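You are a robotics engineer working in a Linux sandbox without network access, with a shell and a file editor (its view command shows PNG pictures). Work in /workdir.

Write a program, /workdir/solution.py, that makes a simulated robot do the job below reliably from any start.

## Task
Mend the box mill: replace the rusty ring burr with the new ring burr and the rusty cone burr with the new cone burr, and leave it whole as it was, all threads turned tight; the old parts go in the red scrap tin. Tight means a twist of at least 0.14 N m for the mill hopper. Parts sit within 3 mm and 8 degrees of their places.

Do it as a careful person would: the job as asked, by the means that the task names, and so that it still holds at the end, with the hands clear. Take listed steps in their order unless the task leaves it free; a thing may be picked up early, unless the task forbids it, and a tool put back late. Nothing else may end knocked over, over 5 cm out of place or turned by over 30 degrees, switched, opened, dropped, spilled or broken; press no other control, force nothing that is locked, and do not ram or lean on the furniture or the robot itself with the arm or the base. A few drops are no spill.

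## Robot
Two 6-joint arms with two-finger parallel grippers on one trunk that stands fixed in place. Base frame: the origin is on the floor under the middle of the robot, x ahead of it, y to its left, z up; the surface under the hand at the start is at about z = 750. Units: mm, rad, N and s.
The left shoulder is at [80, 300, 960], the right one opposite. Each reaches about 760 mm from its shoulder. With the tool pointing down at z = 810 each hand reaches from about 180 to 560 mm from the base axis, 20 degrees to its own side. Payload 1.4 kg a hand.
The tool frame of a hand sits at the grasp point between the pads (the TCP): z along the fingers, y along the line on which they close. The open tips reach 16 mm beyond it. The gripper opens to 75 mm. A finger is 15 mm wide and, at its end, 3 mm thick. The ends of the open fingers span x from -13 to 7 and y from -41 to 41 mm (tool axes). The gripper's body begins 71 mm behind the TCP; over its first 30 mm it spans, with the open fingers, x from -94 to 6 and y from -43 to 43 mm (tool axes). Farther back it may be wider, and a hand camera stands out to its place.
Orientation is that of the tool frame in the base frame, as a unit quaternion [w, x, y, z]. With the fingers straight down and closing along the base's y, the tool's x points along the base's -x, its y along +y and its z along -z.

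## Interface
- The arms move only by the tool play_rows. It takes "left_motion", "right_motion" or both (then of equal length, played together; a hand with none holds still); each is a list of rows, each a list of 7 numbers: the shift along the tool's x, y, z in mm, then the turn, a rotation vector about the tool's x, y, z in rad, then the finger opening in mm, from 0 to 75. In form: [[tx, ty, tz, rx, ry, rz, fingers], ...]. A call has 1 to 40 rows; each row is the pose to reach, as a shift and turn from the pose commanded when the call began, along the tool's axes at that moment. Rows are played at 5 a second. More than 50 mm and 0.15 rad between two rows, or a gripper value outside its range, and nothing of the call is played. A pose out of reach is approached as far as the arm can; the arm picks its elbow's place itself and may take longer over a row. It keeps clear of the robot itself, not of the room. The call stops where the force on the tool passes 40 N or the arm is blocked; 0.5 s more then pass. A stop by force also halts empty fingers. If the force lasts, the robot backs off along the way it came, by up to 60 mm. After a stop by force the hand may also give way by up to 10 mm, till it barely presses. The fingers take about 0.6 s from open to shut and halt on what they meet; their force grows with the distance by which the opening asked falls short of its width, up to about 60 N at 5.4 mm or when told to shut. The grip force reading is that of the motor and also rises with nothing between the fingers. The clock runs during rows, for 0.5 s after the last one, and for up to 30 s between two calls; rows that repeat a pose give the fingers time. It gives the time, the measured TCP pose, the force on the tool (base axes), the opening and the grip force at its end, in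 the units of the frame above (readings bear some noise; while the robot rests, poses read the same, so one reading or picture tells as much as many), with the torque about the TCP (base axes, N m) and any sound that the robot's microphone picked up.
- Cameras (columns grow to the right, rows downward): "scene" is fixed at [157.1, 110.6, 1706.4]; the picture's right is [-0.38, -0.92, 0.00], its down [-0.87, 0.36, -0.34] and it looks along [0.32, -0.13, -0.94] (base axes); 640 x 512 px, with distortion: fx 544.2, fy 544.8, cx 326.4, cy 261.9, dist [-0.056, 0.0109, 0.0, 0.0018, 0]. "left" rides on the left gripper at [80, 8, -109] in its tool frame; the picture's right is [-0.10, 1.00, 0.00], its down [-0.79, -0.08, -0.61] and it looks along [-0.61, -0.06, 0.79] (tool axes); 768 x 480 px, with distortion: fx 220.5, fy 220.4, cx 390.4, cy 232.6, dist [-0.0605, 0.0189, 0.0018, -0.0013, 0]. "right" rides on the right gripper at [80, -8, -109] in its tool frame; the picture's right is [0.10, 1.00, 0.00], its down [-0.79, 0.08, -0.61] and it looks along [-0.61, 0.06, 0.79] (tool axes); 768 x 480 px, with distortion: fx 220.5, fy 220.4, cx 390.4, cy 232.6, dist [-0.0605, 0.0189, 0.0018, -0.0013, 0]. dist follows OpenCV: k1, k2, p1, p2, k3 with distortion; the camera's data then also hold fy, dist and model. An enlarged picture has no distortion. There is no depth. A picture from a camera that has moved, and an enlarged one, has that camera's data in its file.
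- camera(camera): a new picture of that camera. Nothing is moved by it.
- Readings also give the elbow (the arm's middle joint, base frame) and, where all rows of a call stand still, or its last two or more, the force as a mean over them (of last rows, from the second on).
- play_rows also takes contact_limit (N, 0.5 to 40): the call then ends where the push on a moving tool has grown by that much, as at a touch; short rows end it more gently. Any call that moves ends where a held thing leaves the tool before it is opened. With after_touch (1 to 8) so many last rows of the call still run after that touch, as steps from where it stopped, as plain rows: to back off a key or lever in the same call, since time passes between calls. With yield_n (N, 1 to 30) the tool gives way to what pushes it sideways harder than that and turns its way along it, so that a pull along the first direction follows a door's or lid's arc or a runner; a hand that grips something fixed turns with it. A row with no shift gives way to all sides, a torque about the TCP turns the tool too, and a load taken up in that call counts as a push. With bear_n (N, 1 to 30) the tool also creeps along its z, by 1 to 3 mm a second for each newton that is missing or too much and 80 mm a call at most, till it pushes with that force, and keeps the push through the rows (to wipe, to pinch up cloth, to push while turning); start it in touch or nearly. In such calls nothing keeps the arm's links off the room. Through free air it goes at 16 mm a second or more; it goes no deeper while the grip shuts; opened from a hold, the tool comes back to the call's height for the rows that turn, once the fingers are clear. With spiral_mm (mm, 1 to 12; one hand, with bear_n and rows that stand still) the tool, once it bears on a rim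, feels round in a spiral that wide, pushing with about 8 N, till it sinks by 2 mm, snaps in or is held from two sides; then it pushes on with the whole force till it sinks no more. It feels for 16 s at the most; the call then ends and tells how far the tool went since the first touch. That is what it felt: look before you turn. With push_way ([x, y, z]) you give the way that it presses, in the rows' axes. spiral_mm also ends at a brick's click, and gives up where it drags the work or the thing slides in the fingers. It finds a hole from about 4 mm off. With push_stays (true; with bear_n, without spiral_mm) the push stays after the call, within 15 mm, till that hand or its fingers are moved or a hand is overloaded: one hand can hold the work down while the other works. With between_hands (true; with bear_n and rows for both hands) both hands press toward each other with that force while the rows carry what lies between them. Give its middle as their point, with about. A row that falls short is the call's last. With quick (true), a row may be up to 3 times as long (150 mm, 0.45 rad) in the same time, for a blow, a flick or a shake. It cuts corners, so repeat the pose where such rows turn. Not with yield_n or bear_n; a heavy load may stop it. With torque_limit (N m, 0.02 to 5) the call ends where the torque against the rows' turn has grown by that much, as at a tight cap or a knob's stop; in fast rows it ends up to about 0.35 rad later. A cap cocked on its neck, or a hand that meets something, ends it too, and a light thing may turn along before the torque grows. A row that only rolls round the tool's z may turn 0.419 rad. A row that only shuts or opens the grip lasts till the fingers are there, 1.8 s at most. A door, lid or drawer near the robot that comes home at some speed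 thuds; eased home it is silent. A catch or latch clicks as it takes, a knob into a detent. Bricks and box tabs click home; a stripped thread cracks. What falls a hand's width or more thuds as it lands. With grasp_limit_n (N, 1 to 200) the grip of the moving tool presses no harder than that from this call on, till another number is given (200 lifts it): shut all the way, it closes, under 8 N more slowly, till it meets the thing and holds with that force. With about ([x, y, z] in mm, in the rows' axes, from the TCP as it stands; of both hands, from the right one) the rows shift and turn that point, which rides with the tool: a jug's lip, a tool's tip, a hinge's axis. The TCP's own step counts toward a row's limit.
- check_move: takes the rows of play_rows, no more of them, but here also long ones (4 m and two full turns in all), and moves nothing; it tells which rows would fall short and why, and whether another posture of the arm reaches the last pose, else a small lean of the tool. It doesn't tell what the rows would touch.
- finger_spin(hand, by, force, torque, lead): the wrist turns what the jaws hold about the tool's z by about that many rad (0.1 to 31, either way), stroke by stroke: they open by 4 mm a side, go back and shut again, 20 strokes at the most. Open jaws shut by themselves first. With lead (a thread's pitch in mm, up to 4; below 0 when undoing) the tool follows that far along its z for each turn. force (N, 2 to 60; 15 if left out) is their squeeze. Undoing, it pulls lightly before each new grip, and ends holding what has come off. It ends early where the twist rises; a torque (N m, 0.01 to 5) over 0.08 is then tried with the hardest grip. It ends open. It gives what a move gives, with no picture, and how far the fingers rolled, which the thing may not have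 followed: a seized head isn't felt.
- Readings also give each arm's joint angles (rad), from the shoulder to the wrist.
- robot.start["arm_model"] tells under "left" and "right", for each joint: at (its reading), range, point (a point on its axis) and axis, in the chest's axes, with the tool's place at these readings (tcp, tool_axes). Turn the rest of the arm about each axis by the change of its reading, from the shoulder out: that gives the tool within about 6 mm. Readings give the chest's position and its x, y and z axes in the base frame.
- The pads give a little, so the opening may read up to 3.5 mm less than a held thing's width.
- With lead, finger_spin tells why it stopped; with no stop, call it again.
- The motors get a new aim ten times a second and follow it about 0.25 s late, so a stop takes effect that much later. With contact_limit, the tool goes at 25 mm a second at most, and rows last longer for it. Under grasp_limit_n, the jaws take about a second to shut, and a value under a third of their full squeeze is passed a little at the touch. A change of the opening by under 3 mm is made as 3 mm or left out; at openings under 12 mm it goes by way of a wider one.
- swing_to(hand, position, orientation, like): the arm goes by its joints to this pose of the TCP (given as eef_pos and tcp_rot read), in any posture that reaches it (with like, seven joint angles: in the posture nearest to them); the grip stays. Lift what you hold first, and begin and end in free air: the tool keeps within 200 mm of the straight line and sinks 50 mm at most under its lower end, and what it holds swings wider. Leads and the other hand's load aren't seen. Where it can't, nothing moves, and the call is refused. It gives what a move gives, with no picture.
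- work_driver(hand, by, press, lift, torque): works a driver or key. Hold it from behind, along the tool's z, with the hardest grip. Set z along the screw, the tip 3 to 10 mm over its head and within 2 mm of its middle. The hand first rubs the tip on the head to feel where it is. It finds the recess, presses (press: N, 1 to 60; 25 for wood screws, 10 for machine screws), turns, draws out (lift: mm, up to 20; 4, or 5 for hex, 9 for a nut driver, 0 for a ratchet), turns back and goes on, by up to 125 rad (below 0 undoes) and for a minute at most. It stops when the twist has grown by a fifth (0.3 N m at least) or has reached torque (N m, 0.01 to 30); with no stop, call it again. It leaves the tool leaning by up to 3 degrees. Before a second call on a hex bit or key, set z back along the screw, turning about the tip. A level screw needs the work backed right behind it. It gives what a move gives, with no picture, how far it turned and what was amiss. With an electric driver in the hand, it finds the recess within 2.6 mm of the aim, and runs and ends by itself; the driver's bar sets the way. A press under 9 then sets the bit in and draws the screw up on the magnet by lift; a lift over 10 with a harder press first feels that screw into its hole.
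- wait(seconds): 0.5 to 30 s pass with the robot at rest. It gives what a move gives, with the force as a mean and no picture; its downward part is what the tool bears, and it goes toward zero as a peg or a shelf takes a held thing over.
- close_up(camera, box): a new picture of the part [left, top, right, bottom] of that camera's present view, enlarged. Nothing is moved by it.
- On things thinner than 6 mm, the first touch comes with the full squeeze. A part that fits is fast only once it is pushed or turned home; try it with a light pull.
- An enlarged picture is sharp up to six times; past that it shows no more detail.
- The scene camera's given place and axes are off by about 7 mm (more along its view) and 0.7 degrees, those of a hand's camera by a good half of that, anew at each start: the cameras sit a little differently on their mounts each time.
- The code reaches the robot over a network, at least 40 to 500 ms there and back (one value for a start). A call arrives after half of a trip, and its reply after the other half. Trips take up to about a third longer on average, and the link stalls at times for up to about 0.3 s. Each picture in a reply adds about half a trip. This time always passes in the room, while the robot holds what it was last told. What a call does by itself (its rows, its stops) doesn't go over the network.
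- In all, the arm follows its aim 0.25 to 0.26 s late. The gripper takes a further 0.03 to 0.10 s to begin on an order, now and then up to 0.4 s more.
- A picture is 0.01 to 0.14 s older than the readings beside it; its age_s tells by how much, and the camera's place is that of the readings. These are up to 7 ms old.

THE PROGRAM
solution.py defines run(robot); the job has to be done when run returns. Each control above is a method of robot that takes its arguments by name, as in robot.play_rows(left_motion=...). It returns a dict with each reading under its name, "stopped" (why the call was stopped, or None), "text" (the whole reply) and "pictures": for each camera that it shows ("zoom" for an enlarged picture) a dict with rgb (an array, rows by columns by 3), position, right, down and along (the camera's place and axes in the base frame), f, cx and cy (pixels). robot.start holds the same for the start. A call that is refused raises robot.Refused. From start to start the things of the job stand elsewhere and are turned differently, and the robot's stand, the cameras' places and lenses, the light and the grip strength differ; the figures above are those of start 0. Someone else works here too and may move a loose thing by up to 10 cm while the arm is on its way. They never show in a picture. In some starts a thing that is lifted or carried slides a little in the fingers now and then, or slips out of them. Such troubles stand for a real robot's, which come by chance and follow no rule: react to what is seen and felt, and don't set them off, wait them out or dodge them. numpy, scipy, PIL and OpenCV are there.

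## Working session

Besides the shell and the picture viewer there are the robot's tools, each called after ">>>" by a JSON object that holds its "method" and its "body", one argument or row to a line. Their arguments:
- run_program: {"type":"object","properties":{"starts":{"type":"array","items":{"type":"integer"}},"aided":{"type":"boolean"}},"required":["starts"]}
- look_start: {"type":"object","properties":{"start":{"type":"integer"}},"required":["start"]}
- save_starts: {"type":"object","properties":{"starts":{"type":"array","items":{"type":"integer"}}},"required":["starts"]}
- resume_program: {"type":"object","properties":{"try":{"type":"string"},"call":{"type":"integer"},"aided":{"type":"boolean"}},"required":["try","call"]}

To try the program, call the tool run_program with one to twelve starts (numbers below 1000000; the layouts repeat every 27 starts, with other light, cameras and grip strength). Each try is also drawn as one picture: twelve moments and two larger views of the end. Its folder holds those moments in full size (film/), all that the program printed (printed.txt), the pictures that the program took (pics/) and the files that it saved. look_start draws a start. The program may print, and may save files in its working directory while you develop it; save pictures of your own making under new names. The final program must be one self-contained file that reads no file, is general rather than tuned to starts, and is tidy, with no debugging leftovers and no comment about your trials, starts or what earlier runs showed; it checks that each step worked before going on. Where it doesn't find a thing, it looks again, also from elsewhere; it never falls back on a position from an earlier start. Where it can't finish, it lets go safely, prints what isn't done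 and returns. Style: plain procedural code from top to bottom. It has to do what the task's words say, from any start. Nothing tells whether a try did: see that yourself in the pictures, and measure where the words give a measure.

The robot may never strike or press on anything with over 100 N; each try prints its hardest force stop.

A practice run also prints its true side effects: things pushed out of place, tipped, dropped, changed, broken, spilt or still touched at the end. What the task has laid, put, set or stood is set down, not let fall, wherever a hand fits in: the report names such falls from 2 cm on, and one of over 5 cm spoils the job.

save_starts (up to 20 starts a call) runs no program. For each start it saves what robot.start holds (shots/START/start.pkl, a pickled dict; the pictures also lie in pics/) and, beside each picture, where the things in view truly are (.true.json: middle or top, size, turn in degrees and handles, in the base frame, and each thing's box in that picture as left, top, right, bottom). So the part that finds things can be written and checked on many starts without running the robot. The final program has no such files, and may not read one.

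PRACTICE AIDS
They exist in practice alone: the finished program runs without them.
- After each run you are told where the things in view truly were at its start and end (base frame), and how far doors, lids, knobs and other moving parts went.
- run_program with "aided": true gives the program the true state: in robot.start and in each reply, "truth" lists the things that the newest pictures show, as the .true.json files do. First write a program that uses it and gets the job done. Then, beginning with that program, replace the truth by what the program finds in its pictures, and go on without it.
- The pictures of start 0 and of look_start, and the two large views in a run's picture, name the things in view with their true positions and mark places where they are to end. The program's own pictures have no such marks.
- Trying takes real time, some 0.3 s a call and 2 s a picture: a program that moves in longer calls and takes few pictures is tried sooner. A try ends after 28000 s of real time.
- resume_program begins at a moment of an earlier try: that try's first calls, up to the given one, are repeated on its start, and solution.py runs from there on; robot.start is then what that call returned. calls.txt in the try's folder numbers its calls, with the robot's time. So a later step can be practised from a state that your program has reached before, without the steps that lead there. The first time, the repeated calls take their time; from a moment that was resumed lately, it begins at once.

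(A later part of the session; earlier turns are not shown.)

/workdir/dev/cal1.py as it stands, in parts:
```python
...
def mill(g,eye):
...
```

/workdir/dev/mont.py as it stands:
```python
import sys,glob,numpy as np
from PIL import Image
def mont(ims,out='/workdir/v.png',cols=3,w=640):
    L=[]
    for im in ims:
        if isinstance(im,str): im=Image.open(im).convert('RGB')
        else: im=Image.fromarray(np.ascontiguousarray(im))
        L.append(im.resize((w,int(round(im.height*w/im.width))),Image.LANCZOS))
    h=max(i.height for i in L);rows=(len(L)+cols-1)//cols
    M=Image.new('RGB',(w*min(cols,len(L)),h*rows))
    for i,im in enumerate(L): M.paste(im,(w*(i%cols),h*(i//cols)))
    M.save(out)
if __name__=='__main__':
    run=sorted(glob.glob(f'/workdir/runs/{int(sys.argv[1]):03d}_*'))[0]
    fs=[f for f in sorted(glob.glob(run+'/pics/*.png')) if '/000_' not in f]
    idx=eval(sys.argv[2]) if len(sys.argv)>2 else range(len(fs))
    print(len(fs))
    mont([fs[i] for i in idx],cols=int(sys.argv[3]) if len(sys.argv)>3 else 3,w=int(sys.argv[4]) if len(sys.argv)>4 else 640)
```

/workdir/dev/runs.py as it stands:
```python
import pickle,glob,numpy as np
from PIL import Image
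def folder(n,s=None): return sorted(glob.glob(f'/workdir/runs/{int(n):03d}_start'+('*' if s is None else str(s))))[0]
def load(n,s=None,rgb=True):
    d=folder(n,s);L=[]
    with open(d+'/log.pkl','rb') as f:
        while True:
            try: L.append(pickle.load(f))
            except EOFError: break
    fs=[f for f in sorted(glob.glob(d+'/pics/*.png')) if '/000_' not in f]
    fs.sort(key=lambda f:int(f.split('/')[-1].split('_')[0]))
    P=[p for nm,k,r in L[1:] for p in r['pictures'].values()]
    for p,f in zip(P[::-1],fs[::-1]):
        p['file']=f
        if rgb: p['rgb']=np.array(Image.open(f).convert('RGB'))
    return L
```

>>> {"method": "run_program", "body": {
  "starts": [83,84,85,86,89,91,94,96,104,105,106,107],
  "aided": true
}}

```text
start 83: the program ran to its end; ended at 758 s after 401 calls; force stops 0; side effects: none; picture: runs/029_start83/film.png
truly, at the start (base frame, mm): box mill middle [522.0, 373.0, 826.0], turned -119.0 degrees; new ring burr middle [481.0, -149.0, 770.0], turned -141.0 degrees; new cone burr middle [555.0, -71.0, 783.0], turned -87.0 degrees; mill hopper middle [522.0, 373.0, 860.0], turned -119.0 degrees; mill crank middle [506.0, 343.0, 906.0], turned -119.0 degrees; rusty ring burr middle [522.0, 373.0, 845.0], turned -119.0 degrees; rusty cone burr middle [522.0, 373.0, 852.0], turned -119.0 degrees; red scrap tin top [521.0, 126.0, 754.0], turned -41.0 degrees; spares board middle [538.0, -100.0, 758.0], turned -90.0 degrees; shallow washing basket middle [460.0, 790.0, 772.0], turned 0.0 degrees; blue gym shorts middle [470.0, 798.0, 785.0], its own corners (two of the hem, then the upper outer ends) [[501.0, 841.0, 755.0], [403.0, 821.0, 755.0], [404.0, 859.0, 774.0], [480.0, 908.0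, 756.0]], the middle of its top edge [384.0, 796.0, 807.0], 21% lying open
truly, at the end (base frame, mm): box mill middle [523.0, 372.0, 826.0], turned -120.0 degrees; new ring burr middle [523.0, 373.0, 845.0], turned -46.0 degrees; new cone burr middle [523.0, 372.0, 852.0], turned -100.0 degrees; mill hopper middle [523.0, 372.0, 860.0], turned -92.0 degrees; mill crank middle [506.0, 342.0, 906.0], turned -120.0 degrees; rusty ring burr middle [557.0, 97.0, 764.0], turned -169.0 degrees; rusty cone burr middle [522.0, 124.0, 771.0], turned -160.0 degrees; red scrap tin top [521.0, 126.0, 754.0], turned -41.0 degrees; red scrap tin middle [521.0, 126.0, 764.0], turned -41.0 degrees; blue gym shorts middle [470.0, 798.0, 785.0], its own corners (two of the hem, then the upper outer ends) [[501.0, 841.0, 755.0], [403.0, 821.0, 755.0], [404.0, 859.0, 774.0], [480.0, 908.0, 756.0]], the middle of its top edge [384.0, 796.0, 807.0], 21% lying open

start 84: the program ran to its end; ended at 119 s after 51 calls; force stops 0; side effects: none; picture: runs/029_start84/film.png
truly, at the start (base frame, mm): box mill middle [549.0, 174.0, 826.0], turned -145.0 degrees; new ring burr middle [516.0, -193.0, 776.0], turned 178.0 degrees; new cone burr middle [454.0, -273.0, 783.0], turned -63.0 degrees; mill hopper middle [549.0, 174.0, 860.0], turned -145.0 degrees; mill crank middle [521.0, 154.0, 906.0], turned -145.0 degrees; rusty ring burr middle [549.0, 174.0, 845.0], turned -145.0 degrees; rusty cone burr middle [549.0, 174.0, 852.0], turned -145.0 degrees; red scrap tin top [442.0, -61.0, 754.0], turned 54.0 degrees; spares board middle [488.0, -250.0, 758.0], turned -90.0 degrees; red scrap tin middle [442.0, -61.0, 764.0], turned 54.0 degrees; shallow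 washing basket middle [410.0, 640.0, 772.0], turned 0.0 degrees; blue gym shorts middle [420.0, 648.0, 785.0], its own corners (two of the hem, then the upper outer ends) [[451.0, 691.0, 755.0], [353.0, 671.0, 755.0], [354.0, 709.0, 774.0], [430.0, 758.0, 756.0]], the middle of its top edge [334.0, 646.0, 807.0], 21% lying open
truly, at the end (base frame, mm): box mill middle [549.0, 174.0, 826.0], turned -145.0 degrees; new ring burr middle [516.0, -193.0, 776.0], turned 178.0 degrees; new cone burr middle [454.0, -273.0, 783.0], turned -63.0 degrees; mill hopper middle [549.0, 174.0, 860.0], turned -145.0 degrees; mill crank middle [521.0, 154.0, 906.0], turned -145.0 degrees; rusty ring burr middle [549.0, 174.0, 845.0], turned -145.0 degrees; rusty cone burr middle [549.0, 174.0, 852.0], turned -145.0 degrees; red scrap tin top [442.0, -61.0, 754.0], turned 54.0 degrees; blue gym shorts middle [420.0, 648.0, 785.0], its own corners (two of the hem, then the upper outer ends) [[451.0, 691.0, 755.0], [353.0, 671.0, 755.0], [354.0, 709.0, 774.0], [430.0, 758.0, 756.0]], the middle of its top edge [334.0, 646.0, 807.0], 21% lying open; shallow washing basket middle [410.0, 640.0, 772.0], turned 0.0 degrees; spares board middle [488.0, -250.0, 758.0], turned -90.0 degrees

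start 85: the program ran to its end; ended at 166 s after 76 calls; force stops 0; side effects: none; picture: runs/029_start85/film.png
truly, at the start (base frame, mm): box mill middle [416.0, -60.0, 826.0], turned -176.0 degrees; new ring burr middle [218.0, -479.0, 771.0], turned -102.0 degrees; new cone burr middle [116.0, -486.0, 783.0], turned 33.0 degrees; mill hopper middle [416.0, -60.0, 860.0], turned -176.0 degrees; mill crank middle [381.0, -62.0, 906.0], turned -176.0 degrees; red scrap tin top [303.0, -266.0, 754.0], turned -166.0 degrees; red scrap tin middle [303.0, -266.0, 764.0], turned -166.0 degrees; box mill leaflet middle [537.0, -537.0, 883.0], turned -135.0 degrees; spares board middle [168.0, -451.0, 758.0], turned -135.0 degrees; shallow washing basket middle [742.0, 233.0, 772.0], turned -45.0 degrees; blue gym shorts middle [755.0, 232.0, 785.0], its own corners (two of the hem, then the upper outer ends) [[808.0, 240.0, 755.0], [724.0, 295.0, 755.0], [752.0, 322.0, 774.0], [840.0, 303.0, 756.0]], the middle of its top edge [693.0, 292.0, 807.0], 21% lying open
truly, at the end (base frame, mm): box mill middle [416.0, -60.0, 826.0], turned -176.0 degrees; new ring burr middle [268.0, -4.0, 760.0], turned 41.0 degrees; new cone burr middle [116.0, -486.0, 783.0], turned 33.0 degrees; mill hopper middle [416.0, -60.0, 860.0], turned -176.0 degrees; mill crank middle [381.0, -62.0, 906.0], turned -176.0 degrees; box mill leaflet middle [537.0, -537.0, 883.0], turned -135.0 degrees; spares board middle [168.0, -451.0, 758.0], turned -135.0 degrees; red scrap tin middle [303.0, -266.0, 764.0], turned -166.0 degrees

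start 86: the program ran to its end; ended at 719 s after 379 calls; force stops 0; side effects: none; picture: runs/029_start86/film.png
truly, at the start (base frame, mm): box mill middle [485.0, 301.0, 826.0], turned -141.0 degrees; new ring burr middle [530.0, -80.0, 770.0], turned 152.0 degrees; new cone burr middle [473.0, -89.0, 783.0], turned 93.0 degrees; mill hopper middle [485.0, 301.0, 860.0], turned -141.0 degrees; mill crank middle [458.0, 279.0, 906.0], turned -141.0 degrees; rusty ring burr middle [485.0, 301.0, 845.0], turned -141.0 degrees; rusty cone burr middle [485.0, 301.0, 852.0], turned -141.0 degrees; red scrap tin top [567.0, 96.0, 754.0], turned 91.0 degrees; spares board middle [488.0, -150.0, 758.0], turned -90.0 degrees; red scrap tin middle [567.0, 96.0, 764.0], turned 91.0 degrees
truly, at the end (base frame, mm): box mill middle [484.0, 301.0, 826.0], turned -141.0 degrees; new ring burr middle [484.0, 300.0, 845.0], turned -143.0 degrees; new cone burr middle [484.0, 300.0, 852.0], turned 165.0 degrees; mill hopper middle [484.0, 301.0, 860.0], turned -101.0 degrees; mill crank middle [458.0, 279.0, 906.0], turned -140.0 degrees; rusty ring burr middle [578.0, 75.0, 764.0], turned -159.0 degrees; rusty cone burr middle [554.0, 104.0, 771.0], turned -152.0 degrees; red scrap tin top [567.0, 96.0, 754.0], turned 91.0 degrees; blue gym shorts middle [420.0, 748.0, 785.0], its own corners (two of the hem, then the upper outer ends) [[451.0, 791.0, 755.0], [353.0, 771.0, 755.0], [354.0, 809.0, 774.0], [430.0, 858.0, 756.0]], the middle of its top edge [334.0, 746.0, 807.0], 21% lying open; shallow washing basket middle [410.0, 740.0, 772.0], turned 0.0 degrees; spares board middle [488.0, -150.0, 758.0], turned -90.0 degrees

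start 89: the program ran to its end; ended at 596 s after 385 calls; force stops 0; side effects: none; picture: runs/029_start89/film.png
truly, at the start (base frame, mm): box mill middle [479.0, -53.0, 826.0], turned -128.0 degrees; new ring burr middle [385.0, -405.0, 770.0], turned -141.0 degrees; new cone burr middle [284.0, -429.0, 783.0], turned -98.0 degrees; mill hopper middle [479.0, -53.0, 860.0], turned -128.0 degrees; mill crank middle [458.0, -80.0, 906.0], turned -128.0 degrees; rusty ring burr middle [479.0, -53.0, 845.0], turned -128.0 degrees; rusty cone burr middle [479.0, -53.0, 852.0], turned -128.0 degrees; red scrap tin top [542.0, -258.0, 754.0], turned 6.0 degrees; spares board middle [310.0, -380.0, 758.0], turned -135.0 degrees; red scrap tin middle [542.0, -258.0, 764.0], turned 6.0 degrees; box mill leaflet middle [679.0, -466.0, 883.0], turned -135.0 degrees
truly, at the end (base frame, mm): box mill middle [480.0, -59.0, 826.0], turned -132.0 degrees; new ring burr middle [479.0, -59.0, 845.0], turned -69.0 degrees; new cone burr middle [480.0, -59.0, 852.0], turned -149.0 degrees; mill hopper middle [480.0, -59.0, 860.0], turned -72.0 degrees; mill crank middle [457.0, -84.0, 906.0], turned -132.0 degrees; rusty ring burr middle [502.0, -262.0, 764.0], turned -160.0 degrees; rusty cone burr middle [547.0, -258.0, 771.0], turned -157.0 degrees; red scrap tin top [542.0, -258.0, 754.0], turned 6.0 degrees; spares board middle [310.0, -380.0, 758.0], turned -135.0 degrees; red scrap tin middle [542.0, -258.0, 764.0], turned 6.0 degrees; box mill leaflet middle [679.0, -466.0, 883.0], turned -135.0 degrees
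truly, parts that move: green mailer right front ear turns from 90 (shut) to 0 (open) degrees: -0 at the start, -0 to -0 on the way, -0 at the end; green mailer front wall turns from 90 (shut) to 0 (open) degrees: 0 at the start, 0 to 0 on the way, 0 at the end

start 91: the program ran to its end; ended at 756 s after 439 calls; force stops 0; side effects: none; picture: runs/029_start91/film.png
truly, at the start (base frame, mm): box mill middle [487.0, 251.0, 826.0], turned -78.0 degrees; new ring burr middle [484.0, -140.0, 770.0], turned -171.0 degrees; new cone burr middle [505.0, -267.0, 783.0], turned 96.0 degrees; mill hopper middle [487.0, 251.0, 860.0], turned -78.0 degrees; mill crank middle [494.0, 217.0, 906.0], turned -78.0 degrees; rusty ring burr middle [487.0, 251.0, 845.0], turned -78.0 degrees; rusty cone burr middle [487.0, 251.0, 852.0], turned -78.0 degrees; red scrap tin top [621.0, -3.0, 754.0], turned -97.0 degrees; spares board middle [538.0, -200.0, 758.0], turned -90.0 degrees; red scrap tin middle [621.0, -3.0, 764.0], turned -97.0 degrees; shallow washing basket middle [460.0, 690.0, 772.0], turned 0.0 degrees; blue gym shorts middle [470.0, 698.0, 785.0], its own corners (two of the hem, then the upper outer ends) [[501.0, 741.0, 755.0], [403.0, 721.0, 755.0], [404.0, 759.0, 774.0], [480.0, 808.0, 756.0]], the middle of its top edge [384.0, 696.0, 807.0], 21% lying open
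truly, at the end (base frame, mm): box mill middle [487.0, 251.0, 826.0], turned -79.0 degrees; new ring burr middle [487.0, 252.0, 845.0], turned -60.0 degrees; new cone burr middle [488.0, 251.0, 852.0], turned -152.0 degrees; mill hopper middle [487.0, 251.0, 860.0], turned -39.0 degrees; mill crank middle [494.0, 217.0, 906.0], turned -78.0 degrees; rusty ring burr middle [610.0, -14.0, 764.0], turned -80.0 degrees; rusty cone burr middle [605.0, 26.0, 771.0], turned -83.0 degrees; red scrap tin top [621.0, -3.0, 754.0], turned -97.0 degrees; blue gym shorts middle [470.0, 698.0, 785.0], its own corners (two of the hem, then the upper outer ends) [[501.0, 741.0, 755.0], [403.0, 721.0, 755.0], [404.0, 759.0, 774.0], [480.0, 808.0, 756.0]], the middle of its top edge [384.0, 696.0, 807.0], 21% lying open; shallow washing basket middle [460.0, 690.0, 772.0], turned 0.0 degrees; spares board middle [538.0, -200.0, 758.0], turned -90.0 degrees

start 94: the program ran to its end; ended at 681 s after 393 calls; force stops 0; side effects: none; picture: runs/029_start94/film.png
truly, at the start (base frame, mm): box mill middle [384.0, 156.0, 826.0], turned -42.0 degrees; new ring burr middle [528.0, -192.0, 776.0], turned 10.0 degrees; new cone burr middle [475.0, -300.0, 759.0], turned 157.0 degrees; mill hopper middle [384.0, 156.0, 860.0], turned -42.0 degrees; mill crank middle [410.0, 133.0, 906.0], turned -42.0 degrees; rusty ring burr middle [384.0, 156.0, 845.0], turned -42.0 degrees; rusty cone burr middle [384.0, 156.0, 852.0], turned -42.0 degrees; red scrap tin top [477.0, -25.0, 754.0], turned -5.0 degrees; spares board middle [488.0, -200.0, 758.0], turned -90.0 degrees; red scrap tin middle [477.0, -25.0, 764.0], turned -5.0 degrees; shallow washing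 basket middle [410.0, 690.0, 772.0], turned 0.0 degrees; blue gym shorts middle [420.0, 698.0, 785.0], its own corners (two of the hem, then the upper outer ends) [[451.0, 741.0, 755.0], [353.0, 721.0, 755.0], [354.0, 759.0, 774.0], [430.0, 808.0, 756.0]], the middle of its top edge [334.0, 696.0, 807.0], 21% lying open
truly, at the end (base frame, mm): box mill middle [384.0, 156.0, 826.0], turned -43.0 degrees; new ring burr middle [383.0, 156.0, 845.0], turned 117.0 degrees; new cone burr middle [384.0, 156.0, 852.0], turned 143.0 degrees; mill hopper middle [384.0, 156.0, 860.0], turned 11.0 degrees; mill crank middle [409.0, 132.0, 906.0], turned -43.0 degrees; rusty ring burr middle [494.0, -17.0, 764.0], turned -21.0 degrees; rusty cone burr middle [451.0, -14.0, 771.0], turned -30.0 degrees; red scrap tin top [477.0, -25.0, 754.0], turned -5.0 degrees; blue gym shorts middle [420.0, 698.0, 785.0], its own corners (two of the hem, then the upper outer ends) [[451.0, 741.0, 755.0], [353.0, 721.0, 755.0], [354.0, 759.0, 774.0], [430.0, 808.0, 756.0]], the middle of its top edge [334.0, 696.0, 807.0], 21% lying open; shallow washing basket middle [410.0, 690.0, 772.0], turned 0.0 degrees; spares board middle [488.0, -200.0, 758.0], turned -90.0 degrees

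start 96: the program ran to its end; ended at 707 s after 425 calls; force stops 0; side effects: none; picture: runs/029_start96/film.png
truly, at the start (base frame, mm): box mill middle [444.0, 193.0, 826.0], turned -92.0 degrees; new ring burr middle [497.0, -218.0, 771.0], turned -112.0 degrees; new cone burr middle [502.0, -45.0, 759.0], turned 19.0 degrees; mill hopper middle [444.0, 193.0, 860.0], turned -92.0 degrees; mill crank middle [442.0, 159.0, 906.0], turned -92.0 degrees; rusty ring burr middle [444.0, 193.0, 845.0], turned -92.0 degrees; rusty cone burr middle [444.0, 193.0, 852.0], turned -92.0 degrees; red scrap tin top [613.0, 92.0, 754.0], turned 50.0 degrees; spares board middle [538.0, -150.0, 758.0], turned -90.0 degrees; red scrap tin middle [613.0, 92.0, 764.0], turned 50.0 degrees
truly, at the end (base frame, mm): box mill middle [443.0, 193.0, 826.0], turned -93.0 degrees; new ring burr middle [443.0, 193.0, 845.0], turned -16.0 degrees; new cone burr middle [443.0, 193.0, 852.0], turned 151.0 degrees; mill hopper middle [443.0, 193.0, 860.0], turned -19.0 degrees; mill crank middle [440.0, 159.0, 906.0], turned -95.0 degrees; rusty ring burr middle [632.0, 94.0, 764.0], turned -71.0 degrees; rusty cone burr middle [583.0, 78.0, 771.0], turned -69.0 degrees; red scrap tin top [613.0, 92.0, 754.0], turned 50.0 degrees; blue gym shorts middle [470.0, 748.0, 785.0], its own corners (two of the hem, then the upper outer ends) [[501.0, 791.0, 755.0], [403.0, 771.0, 755.0], [404.0, 809.0, 774.0], [480.0, 858.0, 756.0]], the middle of its top edge [384.0, 746.0, 807.0], 21% lying open; shallow washing basket middle [460.0, 740.0, 772.0], turned 0.0 degrees; spares board middle [538.0, -150.0, 758.0], turned -90.0 degrees

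start 104: the program ran to its end; ended at 675 s after 385 calls; force stops 0; side effects: none; picture: runs/029_start104/film.png
truly, at the start (base frame, mm): box mill middle [460.0, 259.0, 826.0], turned -55.0 degrees; new ring burr middle [509.0, -120.0, 776.0], turned -57.0 degrees; new cone burr middle [600.0, -211.0, 759.0], turned 161.0 degrees; mill hopper middle [460.0, 259.0, 860.0], turned -55.0 degrees; mill crank middle [480.0, 231.0, 906.0], turned -55.0 degrees; rusty ring burr middle [460.0, 259.0, 845.0], turned -55.0 degrees; rusty cone burr middle [460.0, 259.0, 852.0], turned -55.0 degrees; red scrap tin top [621.0, 61.0, 754.0], turned 180.0 degrees; spares board middle [538.0, -100.0, 758.0], turned -90.0 degrees; red scrap tin middle [621.0, 61.0, 764.0], turned 180.0 degrees
truly, at the end (base frame, mm): box mill middle [460.0, 260.0, 826.0], turned -56.0 degrees; new ring burr middle [460.0, 259.0, 845.0], turned 60.0 degrees; new cone burr middle [460.0, 259.0, 852.0], turned 98.0 degrees; mill hopper middle [460.0, 260.0, 860.0], turned -11.0 degrees; mill crank middle [479.0, 231.0, 906.0], turned -56.0 degrees; rusty ring burr middle [651.0, 61.0, 764.0], turned -41.0 degrees; rusty cone burr middle [598.0, 59.0, 771.0], turned -61.0 degrees; red scrap tin top [621.0, 61.0, 754.0], turned 180.0 degrees

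start 105: the program ran to its end; ended at 782 s after 361 calls; force stops 0; side effects: none; picture: runs/029_start105/film.png
truly, at the start (base frame, mm): box mill middle [518.0, 244.0, 826.0], turned -68.0 degrees; new ring burr middle [517.0, -137.0, 776.0], turned 54.0 degrees; new cone burr middle [540.0, -248.0, 783.0], turned -136.0 degrees; mill hopper middle [518.0, 244.0, 860.0], turned -68.0 degrees; mill crank middle [531.0, 212.0, 906.0], turned -68.0 degrees; rusty ring burr middle [518.0, 244.0, 845.0], turned -68.0 degrees; rusty cone burr middle [518.0, 244.0, 852.0], turned -68.0 degrees; red scrap tin top [618.0, 27.0, 754.0], turned -81.0 degrees; spares board middle [538.0, -200.0, 758.0], turned -90.0 degrees; red scrap tin middle [618.0, 27.0, 764.0], turned -81.0 degrees; shallow washing basket middle [460.0, 690.0, 772.0], turned 0.0 degrees; blue gym shorts middle [470.0, 698.0, 785.0], its own corners (two of the hem, then the upper outer ends) [[501.0, 741.0, 755.0], [403.0, 721.0, 755.0], [404.0, 759.0, 774.0], [480.0, 808.0, 756.0]], the middle of its top edge [384.0, 696.0, 807.0], 21% lying open
truly, at the end (base frame, mm): box mill middle [518.0, 244.0, 826.0], turned -69.0 degrees; new ring burr middle [517.0, 244.0, 845.0], turned 106.0 degrees; new cone burr middle [518.0, 244.0, 852.0], turned -65.0 degrees; mill hopper middle [518.0, 244.0, 860.0], turned -38.0 degrees; mill crank middle [531.0, 212.0, 906.0], turned -68.0 degrees; rusty ring burr middle [646.0, 18.0, 764.0], turned -91.0 degrees; rusty cone burr middle [613.0, 46.0, 771.0], turned -59.0 degrees; red scrap tin top [618.0, 27.0, 754.0], turned -81.0 degrees; blue gym shorts middle [470.0, 698.0, 785.0], its own corners (two of the hem, then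 the upper outer ends) [[501.0, 741.0, 755.0], [403.0, 721.0, 755.0], [404.0, 759.0, 774.0], [480.0, 808.0, 756.0]], the middle of its top edge [384.0, 696.0, 807.0], 21% lying open; shallow washing basket middle [460.0, 690.0, 772.0], turned 0.0 degrees; spares board middle [538.0, -200.0, 758.0], turned -90.0 degrees

start 106: the program ran to its end; ended at 557 s after 349 calls; force stops 0; side effects: none; picture: runs/029_start106/film.png
truly, at the start (base frame, mm): box mill middle [450.0, 246.0, 826.0], turned -109.0 degrees; new ring burr middle [455.0, -212.0, 776.0], turned -10.0 degrees; new cone burr middle [457.0, -302.0, 783.0], turned -9.0 degrees; mill hopper middle [450.0, 246.0, 860.0], turned -109.0 degrees; mill crank middle [438.0, 214.0, 906.0], turned -109.0 degrees; rusty ring burr middle [450.0, 246.0, 845.0], turned -109.0 degrees; rusty cone burr middle [450.0, 246.0, 852.0], turned -109.0 degrees; red scrap tin top [404.0, -26.0, 754.0], turned 34.0 degrees; spares board middle [438.0, -250.0, 758.0], turned -90.0 degrees; red scrap tin middle [404.0, -26.0, 764.0], turned 34.0 degrees; shallow washing basket middle [360.0, 640.0, 772.0], turned 0.0 degrees; blue gym shorts middle [370.0, 648.0, 785.0], its own corners (two of the hem, then the upper outer ends) [[401.0, 691.0, 755.0], [303.0, 671.0, 755.0], [304.0, 709.0, 774.0], [380.0, 758.0, 756.0]], the middle of its top edge [284.0, 646.0, 807.0], 21% lying open; box mill leaflet middle [760.0, -50.0, 883.0], turned -90.0 degrees
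truly, at the end (base frame, mm): box mill middle [450.0, 247.0, 826.0], turned -110.0 degrees; new ring burr middle [449.0, 247.0, 845.0], turned 138.0 degrees; new cone burr middle [450.0, 247.0, 852.0], turned 92.0 degrees; mill hopper middle [450.0, 247.0, 860.0], turned -98.0 degrees; mill crank middle [438.0, 214.0, 906.0], turned -110.0 degrees; rusty ring burr middle [438.0, -32.0, 764.0], turned -139.0 degrees; rusty cone burr middle [394.0, -27.0, 771.0], turned -150.0 degrees; red scrap tin top [404.0, -26.0, 754.0], turned 34.0 degrees; blue gym shorts middle [370.0, 648.0, 785.0], its own corners (two of the hem, then the upper outer ends) [[401.0, 691.0, 755.0], [303.0, 671.0, 755.0], [304.0, 709.0, 774.0], [380.0, 758.0, 756.0]], the middle of its top edge [284.0, 646.0, 807.0], 21% lying open; shallow washing basket middle [360.0, 640.0, 772.0], turned 0.0 degrees; spares board middle [438.0, -250.0, 758.0], turned -90.0 degrees

start 107: the program ran to its end; ended at 570 s after 356 calls; force stops 0; side effects: none; picture: runs/029_start107/film.png
truly, at the start (base frame, mm): box mill middle [482.0, 234.0, 826.0], turned -123.0 degrees; new ring burr middle [408.0, -218.0, 776.0], turned 169.0 degrees; new cone burr middle [474.0, -245.0, 783.0], turned 141.0 degrees; mill hopper middle [482.0, 234.0, 860.0], turned -123.0 degrees; mill crank middle [463.0, 205.0, 906.0], turned -123.0 degrees; rusty ring burr middle [482.0, 234.0, 845.0], turned -123.0 degrees; rusty cone burr middle [482.0, 234.0, 852.0], turned -123.0 degrees; red scrap tin top [410.0, 13.0, 754.0], turned -153.0 degrees; spares board middle [438.0, -200.0, 758.0], turned -90.0 degrees; red scrap tin middle [410.0, 13.0, 764.0], turned -153.0 degrees; shallow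 washing basket middle [360.0, 690.0, 772.0], turned 0.0 degrees; blue gym shorts middle [370.0, 698.0, 785.0], its own corners (two of the hem, then the upper outer ends) [[401.0, 741.0, 755.0], [303.0, 721.0, 755.0], [304.0, 759.0, 774.0], [380.0, 808.0, 756.0]], the middle of its top edge [284.0, 696.0, 807.0], 21% lying open
truly, at the end (base frame, mm): box mill middle [481.0, 235.0, 826.0], turned -125.0 degrees; new ring burr middle [481.0, 237.0, 845.0], turned -66.0 degrees; new cone burr middle [482.0, 236.0, 852.0], turned -114.0 degrees; mill hopper middle [481.0, 235.0, 860.0], turned -72.0 degrees; mill crank middle [462.0, 207.0, 906.0], turned -125.0 degrees; rusty ring burr middle [451.0, 32.0, 764.0], turned -90.0 degrees; rusty cone burr middle [412.0, 11.0, 771.0], turned -151.0 degrees; red scrap tin top [410.0, 13.0, 754.0], turned -153.0 degrees; blue gym shorts middle [370.0, 698.0, 785.0], its own corners (two of the hem, then the upper outer ends) [[401.0, 741.0, 755.0], [303.0, 721.0, 755.0], [304.0, 759.0, 774.0], [380.0, 808.0, 756.0]], the middle of its top edge [284.0, 696.0, 807.0], 21% lying open; shallow washing basket middle [360.0, 690.0, 772.0], turned 0.0 degrees; spares board middle [438.0, -200.0, 758.0], turned -90.0 degrees
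```

```bash
cd /workdir; cat > dev/dig.sh <<'EOF'
for d in /workdir/runs/0$1_start*; do f=$d/out.txt; [ -f $f ] || f=$d/printed.txt; echo "$(basename $d) | $(grep -E 'FORCED|Trouble|Not done|mended|Error' $f | sed 's/Trouble: //; s/ from the fingers//; s/The mill is mended.*/OK/; s/^\[[0-9]*\] FORCED DROP/DROP/; s/ \[.*//' | cut -c1-48 | tr '\n' ';' | cut -c1-${2:-330})"; done
EOF
sh dev/dig.sh 29; grep -vE 'play_rows>|close_up>' runs/029_start84/out.txt | cut -c1-200 | tail -60
```

```text
029_start104 | OK;
029_start105 | the crank is not where it was;OK;
029_start106 | the tin is not where it was;OK;
029_start107 | OK;
029_start83 | the views of the board do not agree;OK;
029_start84 | the views of the mill do not agree;the views of the mill do not agree;the views of the mill do not agree;the views of the mill do not agree;the views of the mill do not agree;the views of the mill do not agree;Not done: find the things; find the crank; set t;
029_start85 | no hand can move the new cone;no hand can move the new cone;no hand can move the new cone;no hand can move the new cone;no hand can move the new cone;no hand can move the new cone;Not done: set the new cone burr ready; take the ;
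029_start86 | OK;
029_start89 | OK;
029_start91 | the views of the board do not agree;the tin is not where it was;the tin is not where it was;OK;
029_start94 | the views of the board do not agree;the tin is not where it was;OK;
029_start96 | the new cone lies otherwise than it seemed;the hopper is not where it was;the robot refused a move (row 1 steps farther th;OK;
[27] travel left [497.05 195.08 964.38] rise 0 margin 30 rows 10
[29]   rough mill 0.42 moved [-0.4 -5.9 -7.3  1.   1.5  0. ] at [536.2 179.7 742.7]
Trouble: the views of the mill do not agree
[30]   spot mill 0.53 1.01 [536.73 178.22 738.53] 1.59
[30]   spot mill 0.38 0.66 [694.66  30.32 727.63] 2.96
[30]   spot mill 0.33 1.0 [430.8  -73.75 720.44] 4.52
[30]   spot mill 0.37 1.0 [600.66  10.79 748.59] 0.59
[30]   spot mill 0.43 1.01 [649.19  88.2  768.4 ] 1.71
[30]   spot mill 0.35 1.0 [519.69 125.16 747.4 ] 1.38
[31]   rough mill 0.44 moved [ 2.6 -1.5  4.3 -1.6 -1.2 -2.1] at [539.3 176.7 742.8]
[31] travel left [ 350.  300. 1000.] rise 0 margin 30 rows 10
[33]   spot mill 0.63 1.01 [555.82 169.55 721.22] 1.62
[33]   spot mill 0.58 0.88 [623.12 133.92 714.73] 1.41
[33]   spot mill 0.31 0.99 [379.05 609.04 770.19] 2.5
[33]   spot mill 0.41 0.99 [514.36 187.15 709.03] 1.2
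[33]   spot mill 0.41 0.99 [431.72 -51.04 717.4 ] 2.47
[33]   spot mill 0.27 1.01 [363.24  19.61 726.5 ] 0.85
[34]   rough mill 0.66 moved [-21.4   7.3  13.9  -0.5   4.2  -1. ] at [534.4 176.8 735.1]
[34] travel left [497.66 195.04 964.38] rise 0 margin 30 rows 10
[36]   rough mill 0.42 moved [-0.3 -5.8 -7.1  0.9  1.2  0. ] at [536.9 179.8 742.9]
Trouble: the views of the mill do not agree
[37]   spot mill 0.53 1.01 [537.24 178.29 738.47] 1.49
[37]   spot mill 0.33 1.01 [450.55 -74.6  716.34] 4.16
[37]   spot mill 0.37 0.99 [600.39  15.43 754.1 ] 1.34
[37]   spot mill 0.36 0.66 [643.19  48.52 773.2 ] 2.27
[37]   spot mill 0.35 1.0 [529.03 133.84 752.5 ] 3.2
[37]   spot mill 0.41 0.99 [648.29  90.95 769.39] 0.28
[38]   rough mill 0.39 moved [-0.5  1.7  4.4 -0.   0.3 -0.3] at [536.8 180.  742.9]
[38] travel left [ 350.  300. 1000.] rise 0 margin 30 rows 10
[40]   spot mill 0.63 1.0 [555.41 170.18 721.44] 1.31
[40]   spot mill 0.53 0.85 [626.1  130.72 713.26] 3.86
[40]   spot mill 0.34 0.99 [366.47 600.26 783.28] 2.87
[40]   spot mill 0.41 0.99 [433.56 -53.18 716.05] 1.97
[40]   spot mill 0.42 0.99 [517.5  185.2  706.05] 1.26
[40]   spot mill 0.28 1.01 [363.29  20.82 727.34] 0.99
[41]   rough mill 0.65 moved [-21.1   6.6  13.5  -0.9   4.1  -1. ] at [534.4 176.8 734.9]
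[41] travel left [497.36 195.32 964.38] rise 0 margin 30 rows 10
[43]   rough mill 0.47 moved [ 0.2 -8.3 -6.1 -0.5  0.5  0.2] at [537.1 177.5 743.9]
Trouble: the views of the mill do not agree
[44]   spot mill 0.54 1.01 [539.2  176.23 741.5 ] 0.56
[44]   spot mill 0.34 1.01 [460.81 -69.18 735.49] 3.3
[44]   spot mill 0.3 1.0 [523.77 130.66 750.05] 1.03
[44]   spot mill 0.35 0.7 [692.29  30.34 726.34] 2.69
[44]   spot mill 0.4 0.99 [588.62  17.91 758.93] 1.96
[44]   spot mill 0.26 0.99 [418.62  94.63 778.12] 1.72
[45]   rough mill 0.75 moved [-10.4  -1.6   2.2  -1.2   5.    0.2] at [528.8 174.6 743.7]
[45] travel left [502.17 189.32 964.38] rise 0 margin 30 rows 4
[47]   rough mill 0.41 moved [-4.8  0.2 -8.8  1.   2.2 -0.5] at [536.8 179.6 741.2]
Trouble: the views of the mill do not agree
[48]   spot mill 0.75 1.01 [528.81 174.3  742.6 ] 5.27
[48]   spot mill 0.32 1.0 [430.41 -71.08 722.23] 4.01
[48]   spot mill 0.35 0.81 [650.64  57.18 772.02] 3.27
[48]   spot mill 0.25 0.99 [425.42 -17.63 723.82] 1.03
[48]   spot mill 0.25 1.01 [422.99  83.94 774.87] 2.16
[48]   spot mill 0.26 1.01 [ 453.25 -247.18  753.14] 1.13
[49]   rough mill 0.73 moved [-0.1  0.5  1.2  0.1 -0.1  0.1] at [528.8 174.8 743.8]
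[50]   rough mill 0.4 moved [-4.1  0.4 -8.6  0.9  2.  -0.5] at [537.  179.6 741.4]
Trouble: the views of the mill do not agree
Not done: find the things; find the crank; set the new ring burr ready; set the new cone burr ready; take the crank off; take the hopper off; put the rusty cone burr in the tin; put the rusty ring bur
[50] travel left [ 314.5   439.03 1000.  ] rise 0 margin 30 rows 14
```

```bash
cd /workdir; grep -vE 'play_rows>|close_up>' runs/029_start85/out.txt | cut -c1-220 | tail -32
```

```text
[38] PLAN new ring right -> table 2.26 slant 35 | from [ 211. -481.  788.] tilt 6 q [ 2.18  0.62  1.59 -0.12] | to [ 280. -517.  780.] tilt 25 q [2.35 0.14 1.89 0.74] lean 10
[38] travel right [ 210.94 -481.11  827.81] rise 0 margin 30 rows 6
[40]   measure new ring 0.71 moved [-0.5  0.9  0.6 -0.1  0.   0.1] at [ 201.4 -471.8  765.2]
[45]     shut new ring middle [ 206.2 -476.2  772.8] lean 41 | true [218.0, -480.0, 771.0] y-102.0 t41 F [-0.2, -0.5, 0.3] w 40.0
[47]   held new ring 0.65 moved [ 0.2 -0.9  0.1  0.   0.4  0.2] at [ 201.  -472.9  803.2]
[47] PLAN new ring right -> table 1.47 slant 35 | from [ 210. -481.  825.] tilt 6 q [ 2.13  0.77  1.6  -0.12] | to [260.  -3. 779.] tilt 25 q [ 2.15  0.17  1.3  -0.67] lean 10
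[47] travel right [260.1   -3.03 818.6 ] rise 175 margin 30 rows 33
[50]   held new ring 0.65 moved [-0.  -0.1  0.   0.   0.1 -0. ] at [261.7  -2.4 794.4]
[53]     down new ring middle [259.7  -0.4 764.3] lean 10 | true [268.0, -4.0, 764.0] y41.0 t10 F [-0.5, -0.6, 0.7] w 40.0
[56]   measure new ring 0.76 moved [ 0.4  0.5  1.4  0.9  0.  -0. ] at [260.4   0.5 751.4]
[56]     left new ring middle [260.4   0.3 761.4] lean 1 | true [268.0, -4.0, 760.0] y41.0 t0 F [0.4, 0.9, -1.4] w 62.2
[56] ===== set the new cone burr ready 117.0
[56] travel right [ 171.21 -432.37  916.14] rise 50 margin 30 rows 36
[59]   rough board 0.95 moved [-0.4  0.4 -1.2 -0.8  1.4  0.2] at [ 156.1 -451.3  748.8]
[59] travel right [ 178.43 -436.87  917.62] rise 0 margin 30 rows 4
[61] travel right [ 133.3  -480.    915.46] rise 225 margin 14 rows 24
[64] travel right [ 178.43 -436.87  917.62] rise 225 margin 14 rows 24
[67]   candidates new cone [   0.54  111.58 -480.42  783.61   19.18] [   0.54  105.13 -485.07  786.68    3.86] [   0.33  134.02 -511.69  764.92   71.3 ] [   0.33  179.54 -386.43  760.1    91.95]
[67] travel right [ 105.72 -490.89  892.96] rise 0 margin 14 rows 11
[69]   measure new cone 0.44 moved [-1.9 -4.5 -2.9 -4.4  2.1 -1. ] at [ 114.5 -482.2  764.6]
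[70]   scrutiny new cone 0.14 mottled 0.07 [ 110.25 -483.59  781.01] 15.43
[70] travel right [ 106.74 -491.67  896.47] rise 0 margin 30 rows 7
[72]   measure new cone 0.75 moved [-1.6  2.8  0.7  1.9  0.9 -0.1] at [ 103.3 -483.4  770.4]
[73]   scrutiny new cone 0.79 mottled 0.08 [ 103.82 -482.85  787.42] 2.59
Trouble: no hand can move the new cone
Trouble: no hand can move the new cone
Trouble: no hand can move the new cone
Trouble: no hand can move the new cone
Trouble: no hand can move the new cone
Trouble: no hand can move the new cone
Not done: set the new cone burr ready; take the crank off; take the hopper off; put the rusty cone burr in the tin; put the rusty ring burr in the tin; fit the new ring burr; fit the new cone burr; screw the hopper on ti
[75] travel right [ 314.5  -439.03 1000.  ] rise 0 margin 30 rows 11
```

```bash
cd /workdir; ls runs/029_start84/fits | head -40; grep -vE 'play_rows>|close_up>' runs/029_start84/out.txt | cut -c1-200 | grep -E 'mount|rough|offsets' | head; python3 - <<'EOF'
import sys,glob;sys.path.insert(0,'/workdir/dev')
from mont import mont
mont([f for f in sorted(glob.glob('/workdir/runs/029_start84/fits/*mill.jpg'))][-4:],cols=2,w=900)
EOF
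```

```text
003_rough_mill.jpg
003_rough_mill.pkl
004_rough_mill.jpg
004_rough_mill.pkl
005_rough_tin.jpg
005_rough_tin.pkl
009_rough_board.jpg
009_rough_board.pkl
012_rough_mill.jpg
012_rough_mill.pkl
018_rough_mill.jpg
018_rough_mill.pkl
021_rough_mill.jpg
021_rough_mill.pkl
023_rough_mill.jpg
023_rough_mill.pkl
024_rough_mill.jpg
024_rough_mill.pkl
027_rough_mill.jpg
027_rough_mill.pkl
029_rough_mill.jpg
029_rough_mill.pkl
031_rough_mill.jpg
031_rough_mill.pkl
034_rough_mill.jpg
034_rough_mill.pkl
036_rough_mill.jpg
036_rough_mill.pkl
038_rough_mill.jpg
038_rough_mill.pkl
041_rough_mill.jpg
041_rough_mill.pkl
043_rough_mill.jpg
043_rough_mill.pkl
045_rough_mill.jpg
045_rough_mill.pkl
047_rough_mill.jpg
047_rough_mill.pkl
049_rough_mill.jpg
049_rough_mill.pkl
[3]   rough mill 0.5 moved [-5.  -5.  -1.  -3.3  2.8 -2.4] at [522.4 177.7 738.6]
[4]   rough mill 0.52 moved [-10.1   7.8   8.4   0.5   3.4   0.9] at [602.2 139.3 722.3]
[5]   rough tin 0.99 moved [ 0.   0.4  0.2 -0.6  0.4 -0. ] at [436.1 -73.3 750.1]
[9]   rough board 0.69 moved [ 0.   0.9  0.4  0.2 -0.2 -0.1] at [ 519.  -249.2  758.4]
[12]   rough mill 0.58 moved [-0.3 -0.5  1.4  0.5 -0.5 -0. ] at [ 458.7 -116.4  759.7]
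[18]   rough mill 0.8 moved [-15.6   1.7  10.9   0.6   2.   -0.1] at [506.3 210.3 722.3]
[20] mount left 0.81 [ 6.39 -1.74 -3.8 ]
[21]   rough mill 0.43 moved [ 34.5 -36.3 -20.6  -1.7   1.9   1.3] at [548.7 170.6 729.4]
[23]   rough mill 0.79 moved [-31.8   4.4  -7.   -1.3   5.7   5.2] at [489.  528.1 723.6]
[24]   rough mill 0.44 moved [-0.3 -0.4  0.3 -0.4  0.5  0.3] at [537.3 181.5 741.7]
```

View /workdir/v.png

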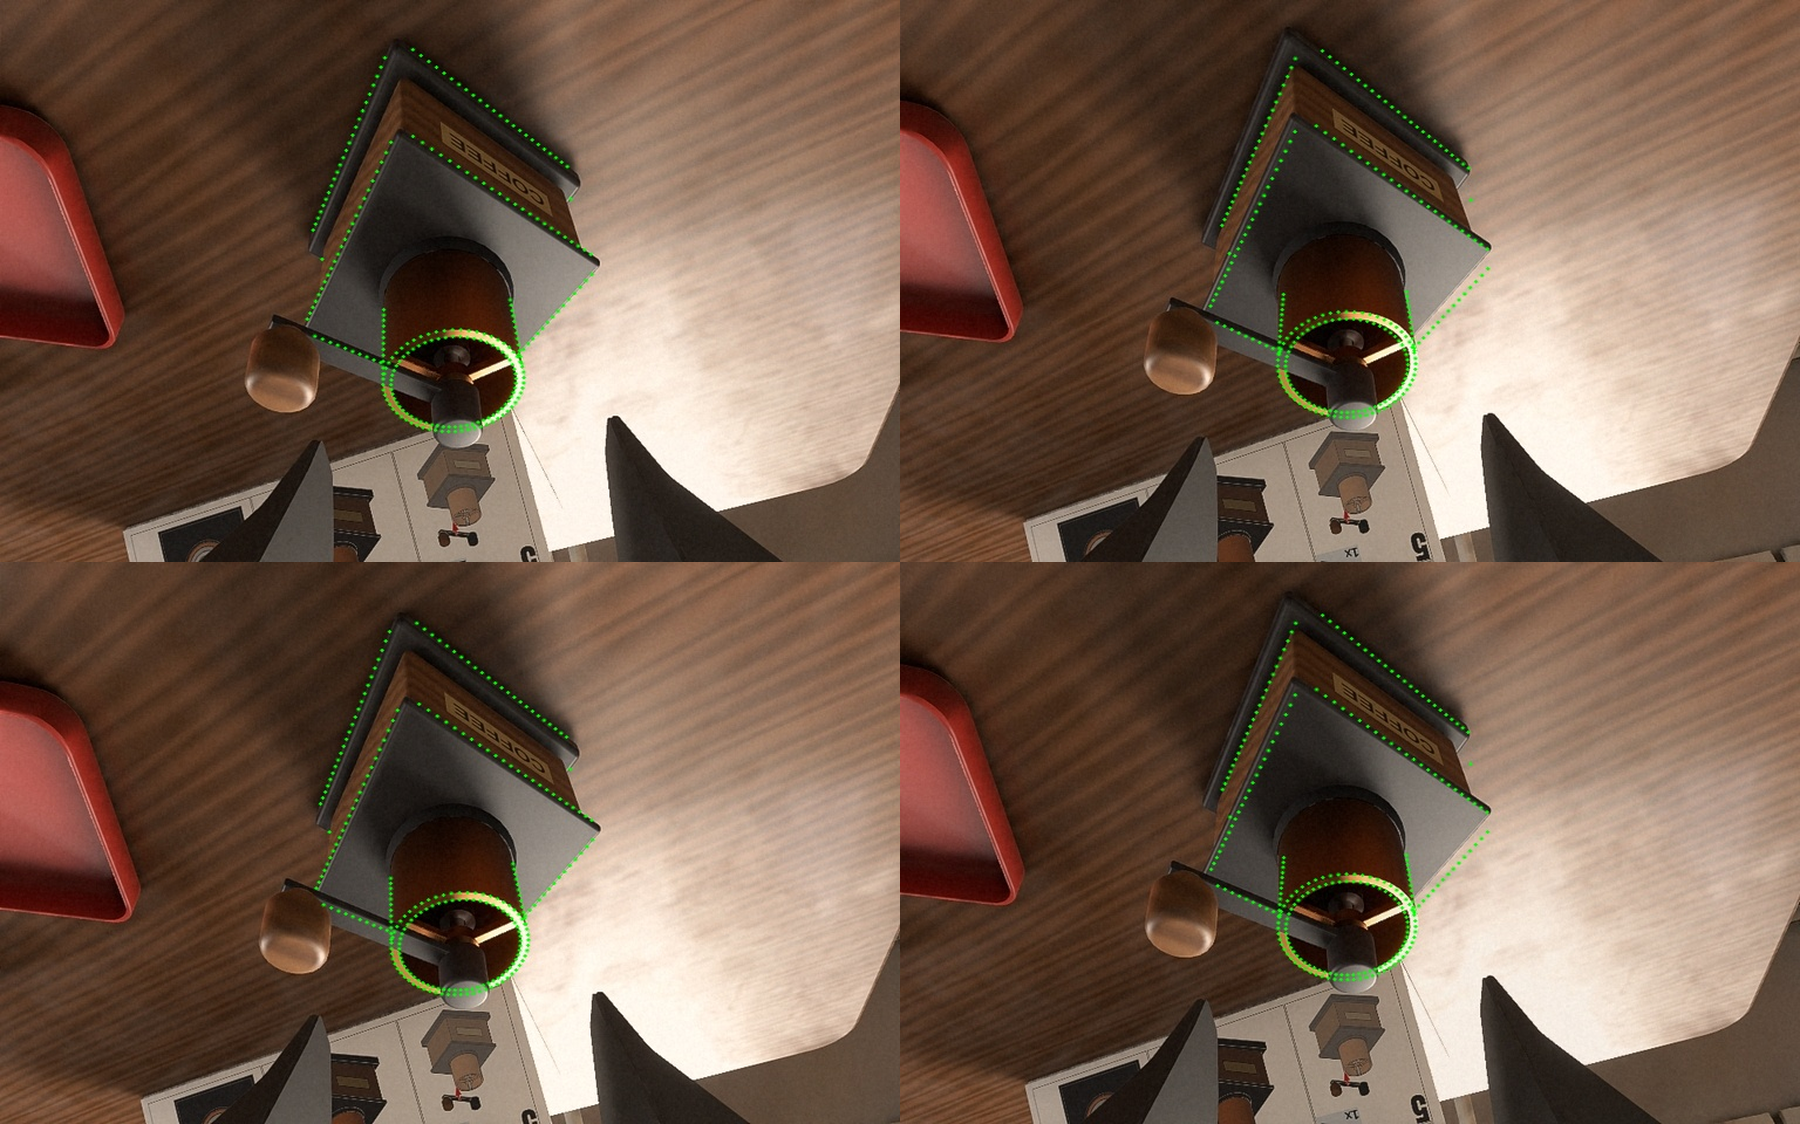

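```bash
cd /workdir; grep -vE 'play_rows>|close_up>' runs/029_start84/out.txt | cut -c1-200 | sed -n '1,200p' | grep -E '^\[(1[0-9]|2[0-4])\]|Trouble' | grep -v 'spot mill 0.[0-4]' | head -40; cat dev/refit.py | head -30; python3 - <<'EOF'
import sys,glob;sys.path.insert(0,'/workdir/dev')
from mont import mont
mont([f'/workdir/runs/029_start84/fits/{k}_rough_mill.jpg' for k in('003','004','012','018','021','023')],cols=3,w=600)
EOF
```

```text
[11]   spot mill 0.63 1.01 [ 458.97 -115.93  758.3 ] 1.72
[12]   rough mill 0.58 moved [-0.3 -0.5  1.4  0.5 -0.5 -0. ] at [ 458.7 -116.4  759.7]
[12] travel right [ 281.8  -113.18 1000.  ] rise 0 margin 30 rows 15
[14] travel right [ 314.5  -439.03 1000.  ] rise 0 margin 30 rows 13
[15] travel left [ 281.8   113.18 1000.  ] rise 0 margin 30 rows 13
[17]   spot mill 0.62 1.01 [521.85 208.52 711.5 ] 4.15
[17]   spot mill 0.53 0.77 [636.47 -51.35 713.84] 3.72
[18]   rough mill 0.8 moved [-15.6   1.7  10.9   0.6   2.   -0.1] at [506.3 210.3 722.3]
[18] travel left [474.36 215.1  964.38] rise 0 margin 30 rows 11
[20] mount left 0.81 [ 6.39 -1.74 -3.8 ]
[21]   rough mill 0.43 moved [ 34.5 -36.3 -20.6  -1.7   1.9   1.3] at [548.7 170.6 729.4]
Trouble: the views of the mill do not agree
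[22]   spot mill 0.56 0.99 [537.58 181.89 741.42] 1.2
[22]   spot mill 0.64 0.89 [520.79 523.71 730.52] 2.11
[23]   rough mill 0.79 moved [-31.8   4.4  -7.   -1.3   5.7   5.2] at [489.  528.1 723.6]
[24]   rough mill 0.44 moved [-0.3 -0.4  0.3 -0.4  0.5  0.3] at [537.3 181.5 741.7]
[24] travel left [ 350.  300. 1000.] rise 0 margin 30 rows 9
Trouble: the views of the mill do not agree
Trouble: the views of the mill do not agree
Trouble: the views of the mill do not agree
Trouble: the views of the mill do not agree
Trouble: the views of the mill do not agree
import sys,glob,pickle,os
sys.path.insert(0,'/workdir/dev')
import core;from core import *
from runs import load
from PIL import Image
_L={}
def case(n,s,k):
    f=glob.glob(f'/workdir/runs/{n:03d}_start{s}/fits/{k:03d}_*.pkl')[0]
    pic,guess,found,score,st,tr=pickle.load(open(f,'rb'))
    if (n,s) not in _L: _L[n,s]=load(n,s,rgb=False)
    L=_L[n,s]
    p=next(p for i in range(min(k,len(L)-1),0,-1) for p in L[i][2]['pictures'].values() if abs(p['f']-pic['f'])<1e-6 and abs(p['cx']-pic['cx'])<1e-6)
    pic['rgb']=np.array(Image.open(p['file']).convert('RGB'));pic['img']=contrast(pic['rgb'])
    S.clear();S.update(st);S['robot']=None
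    return pic,guess,found,score,tr
```

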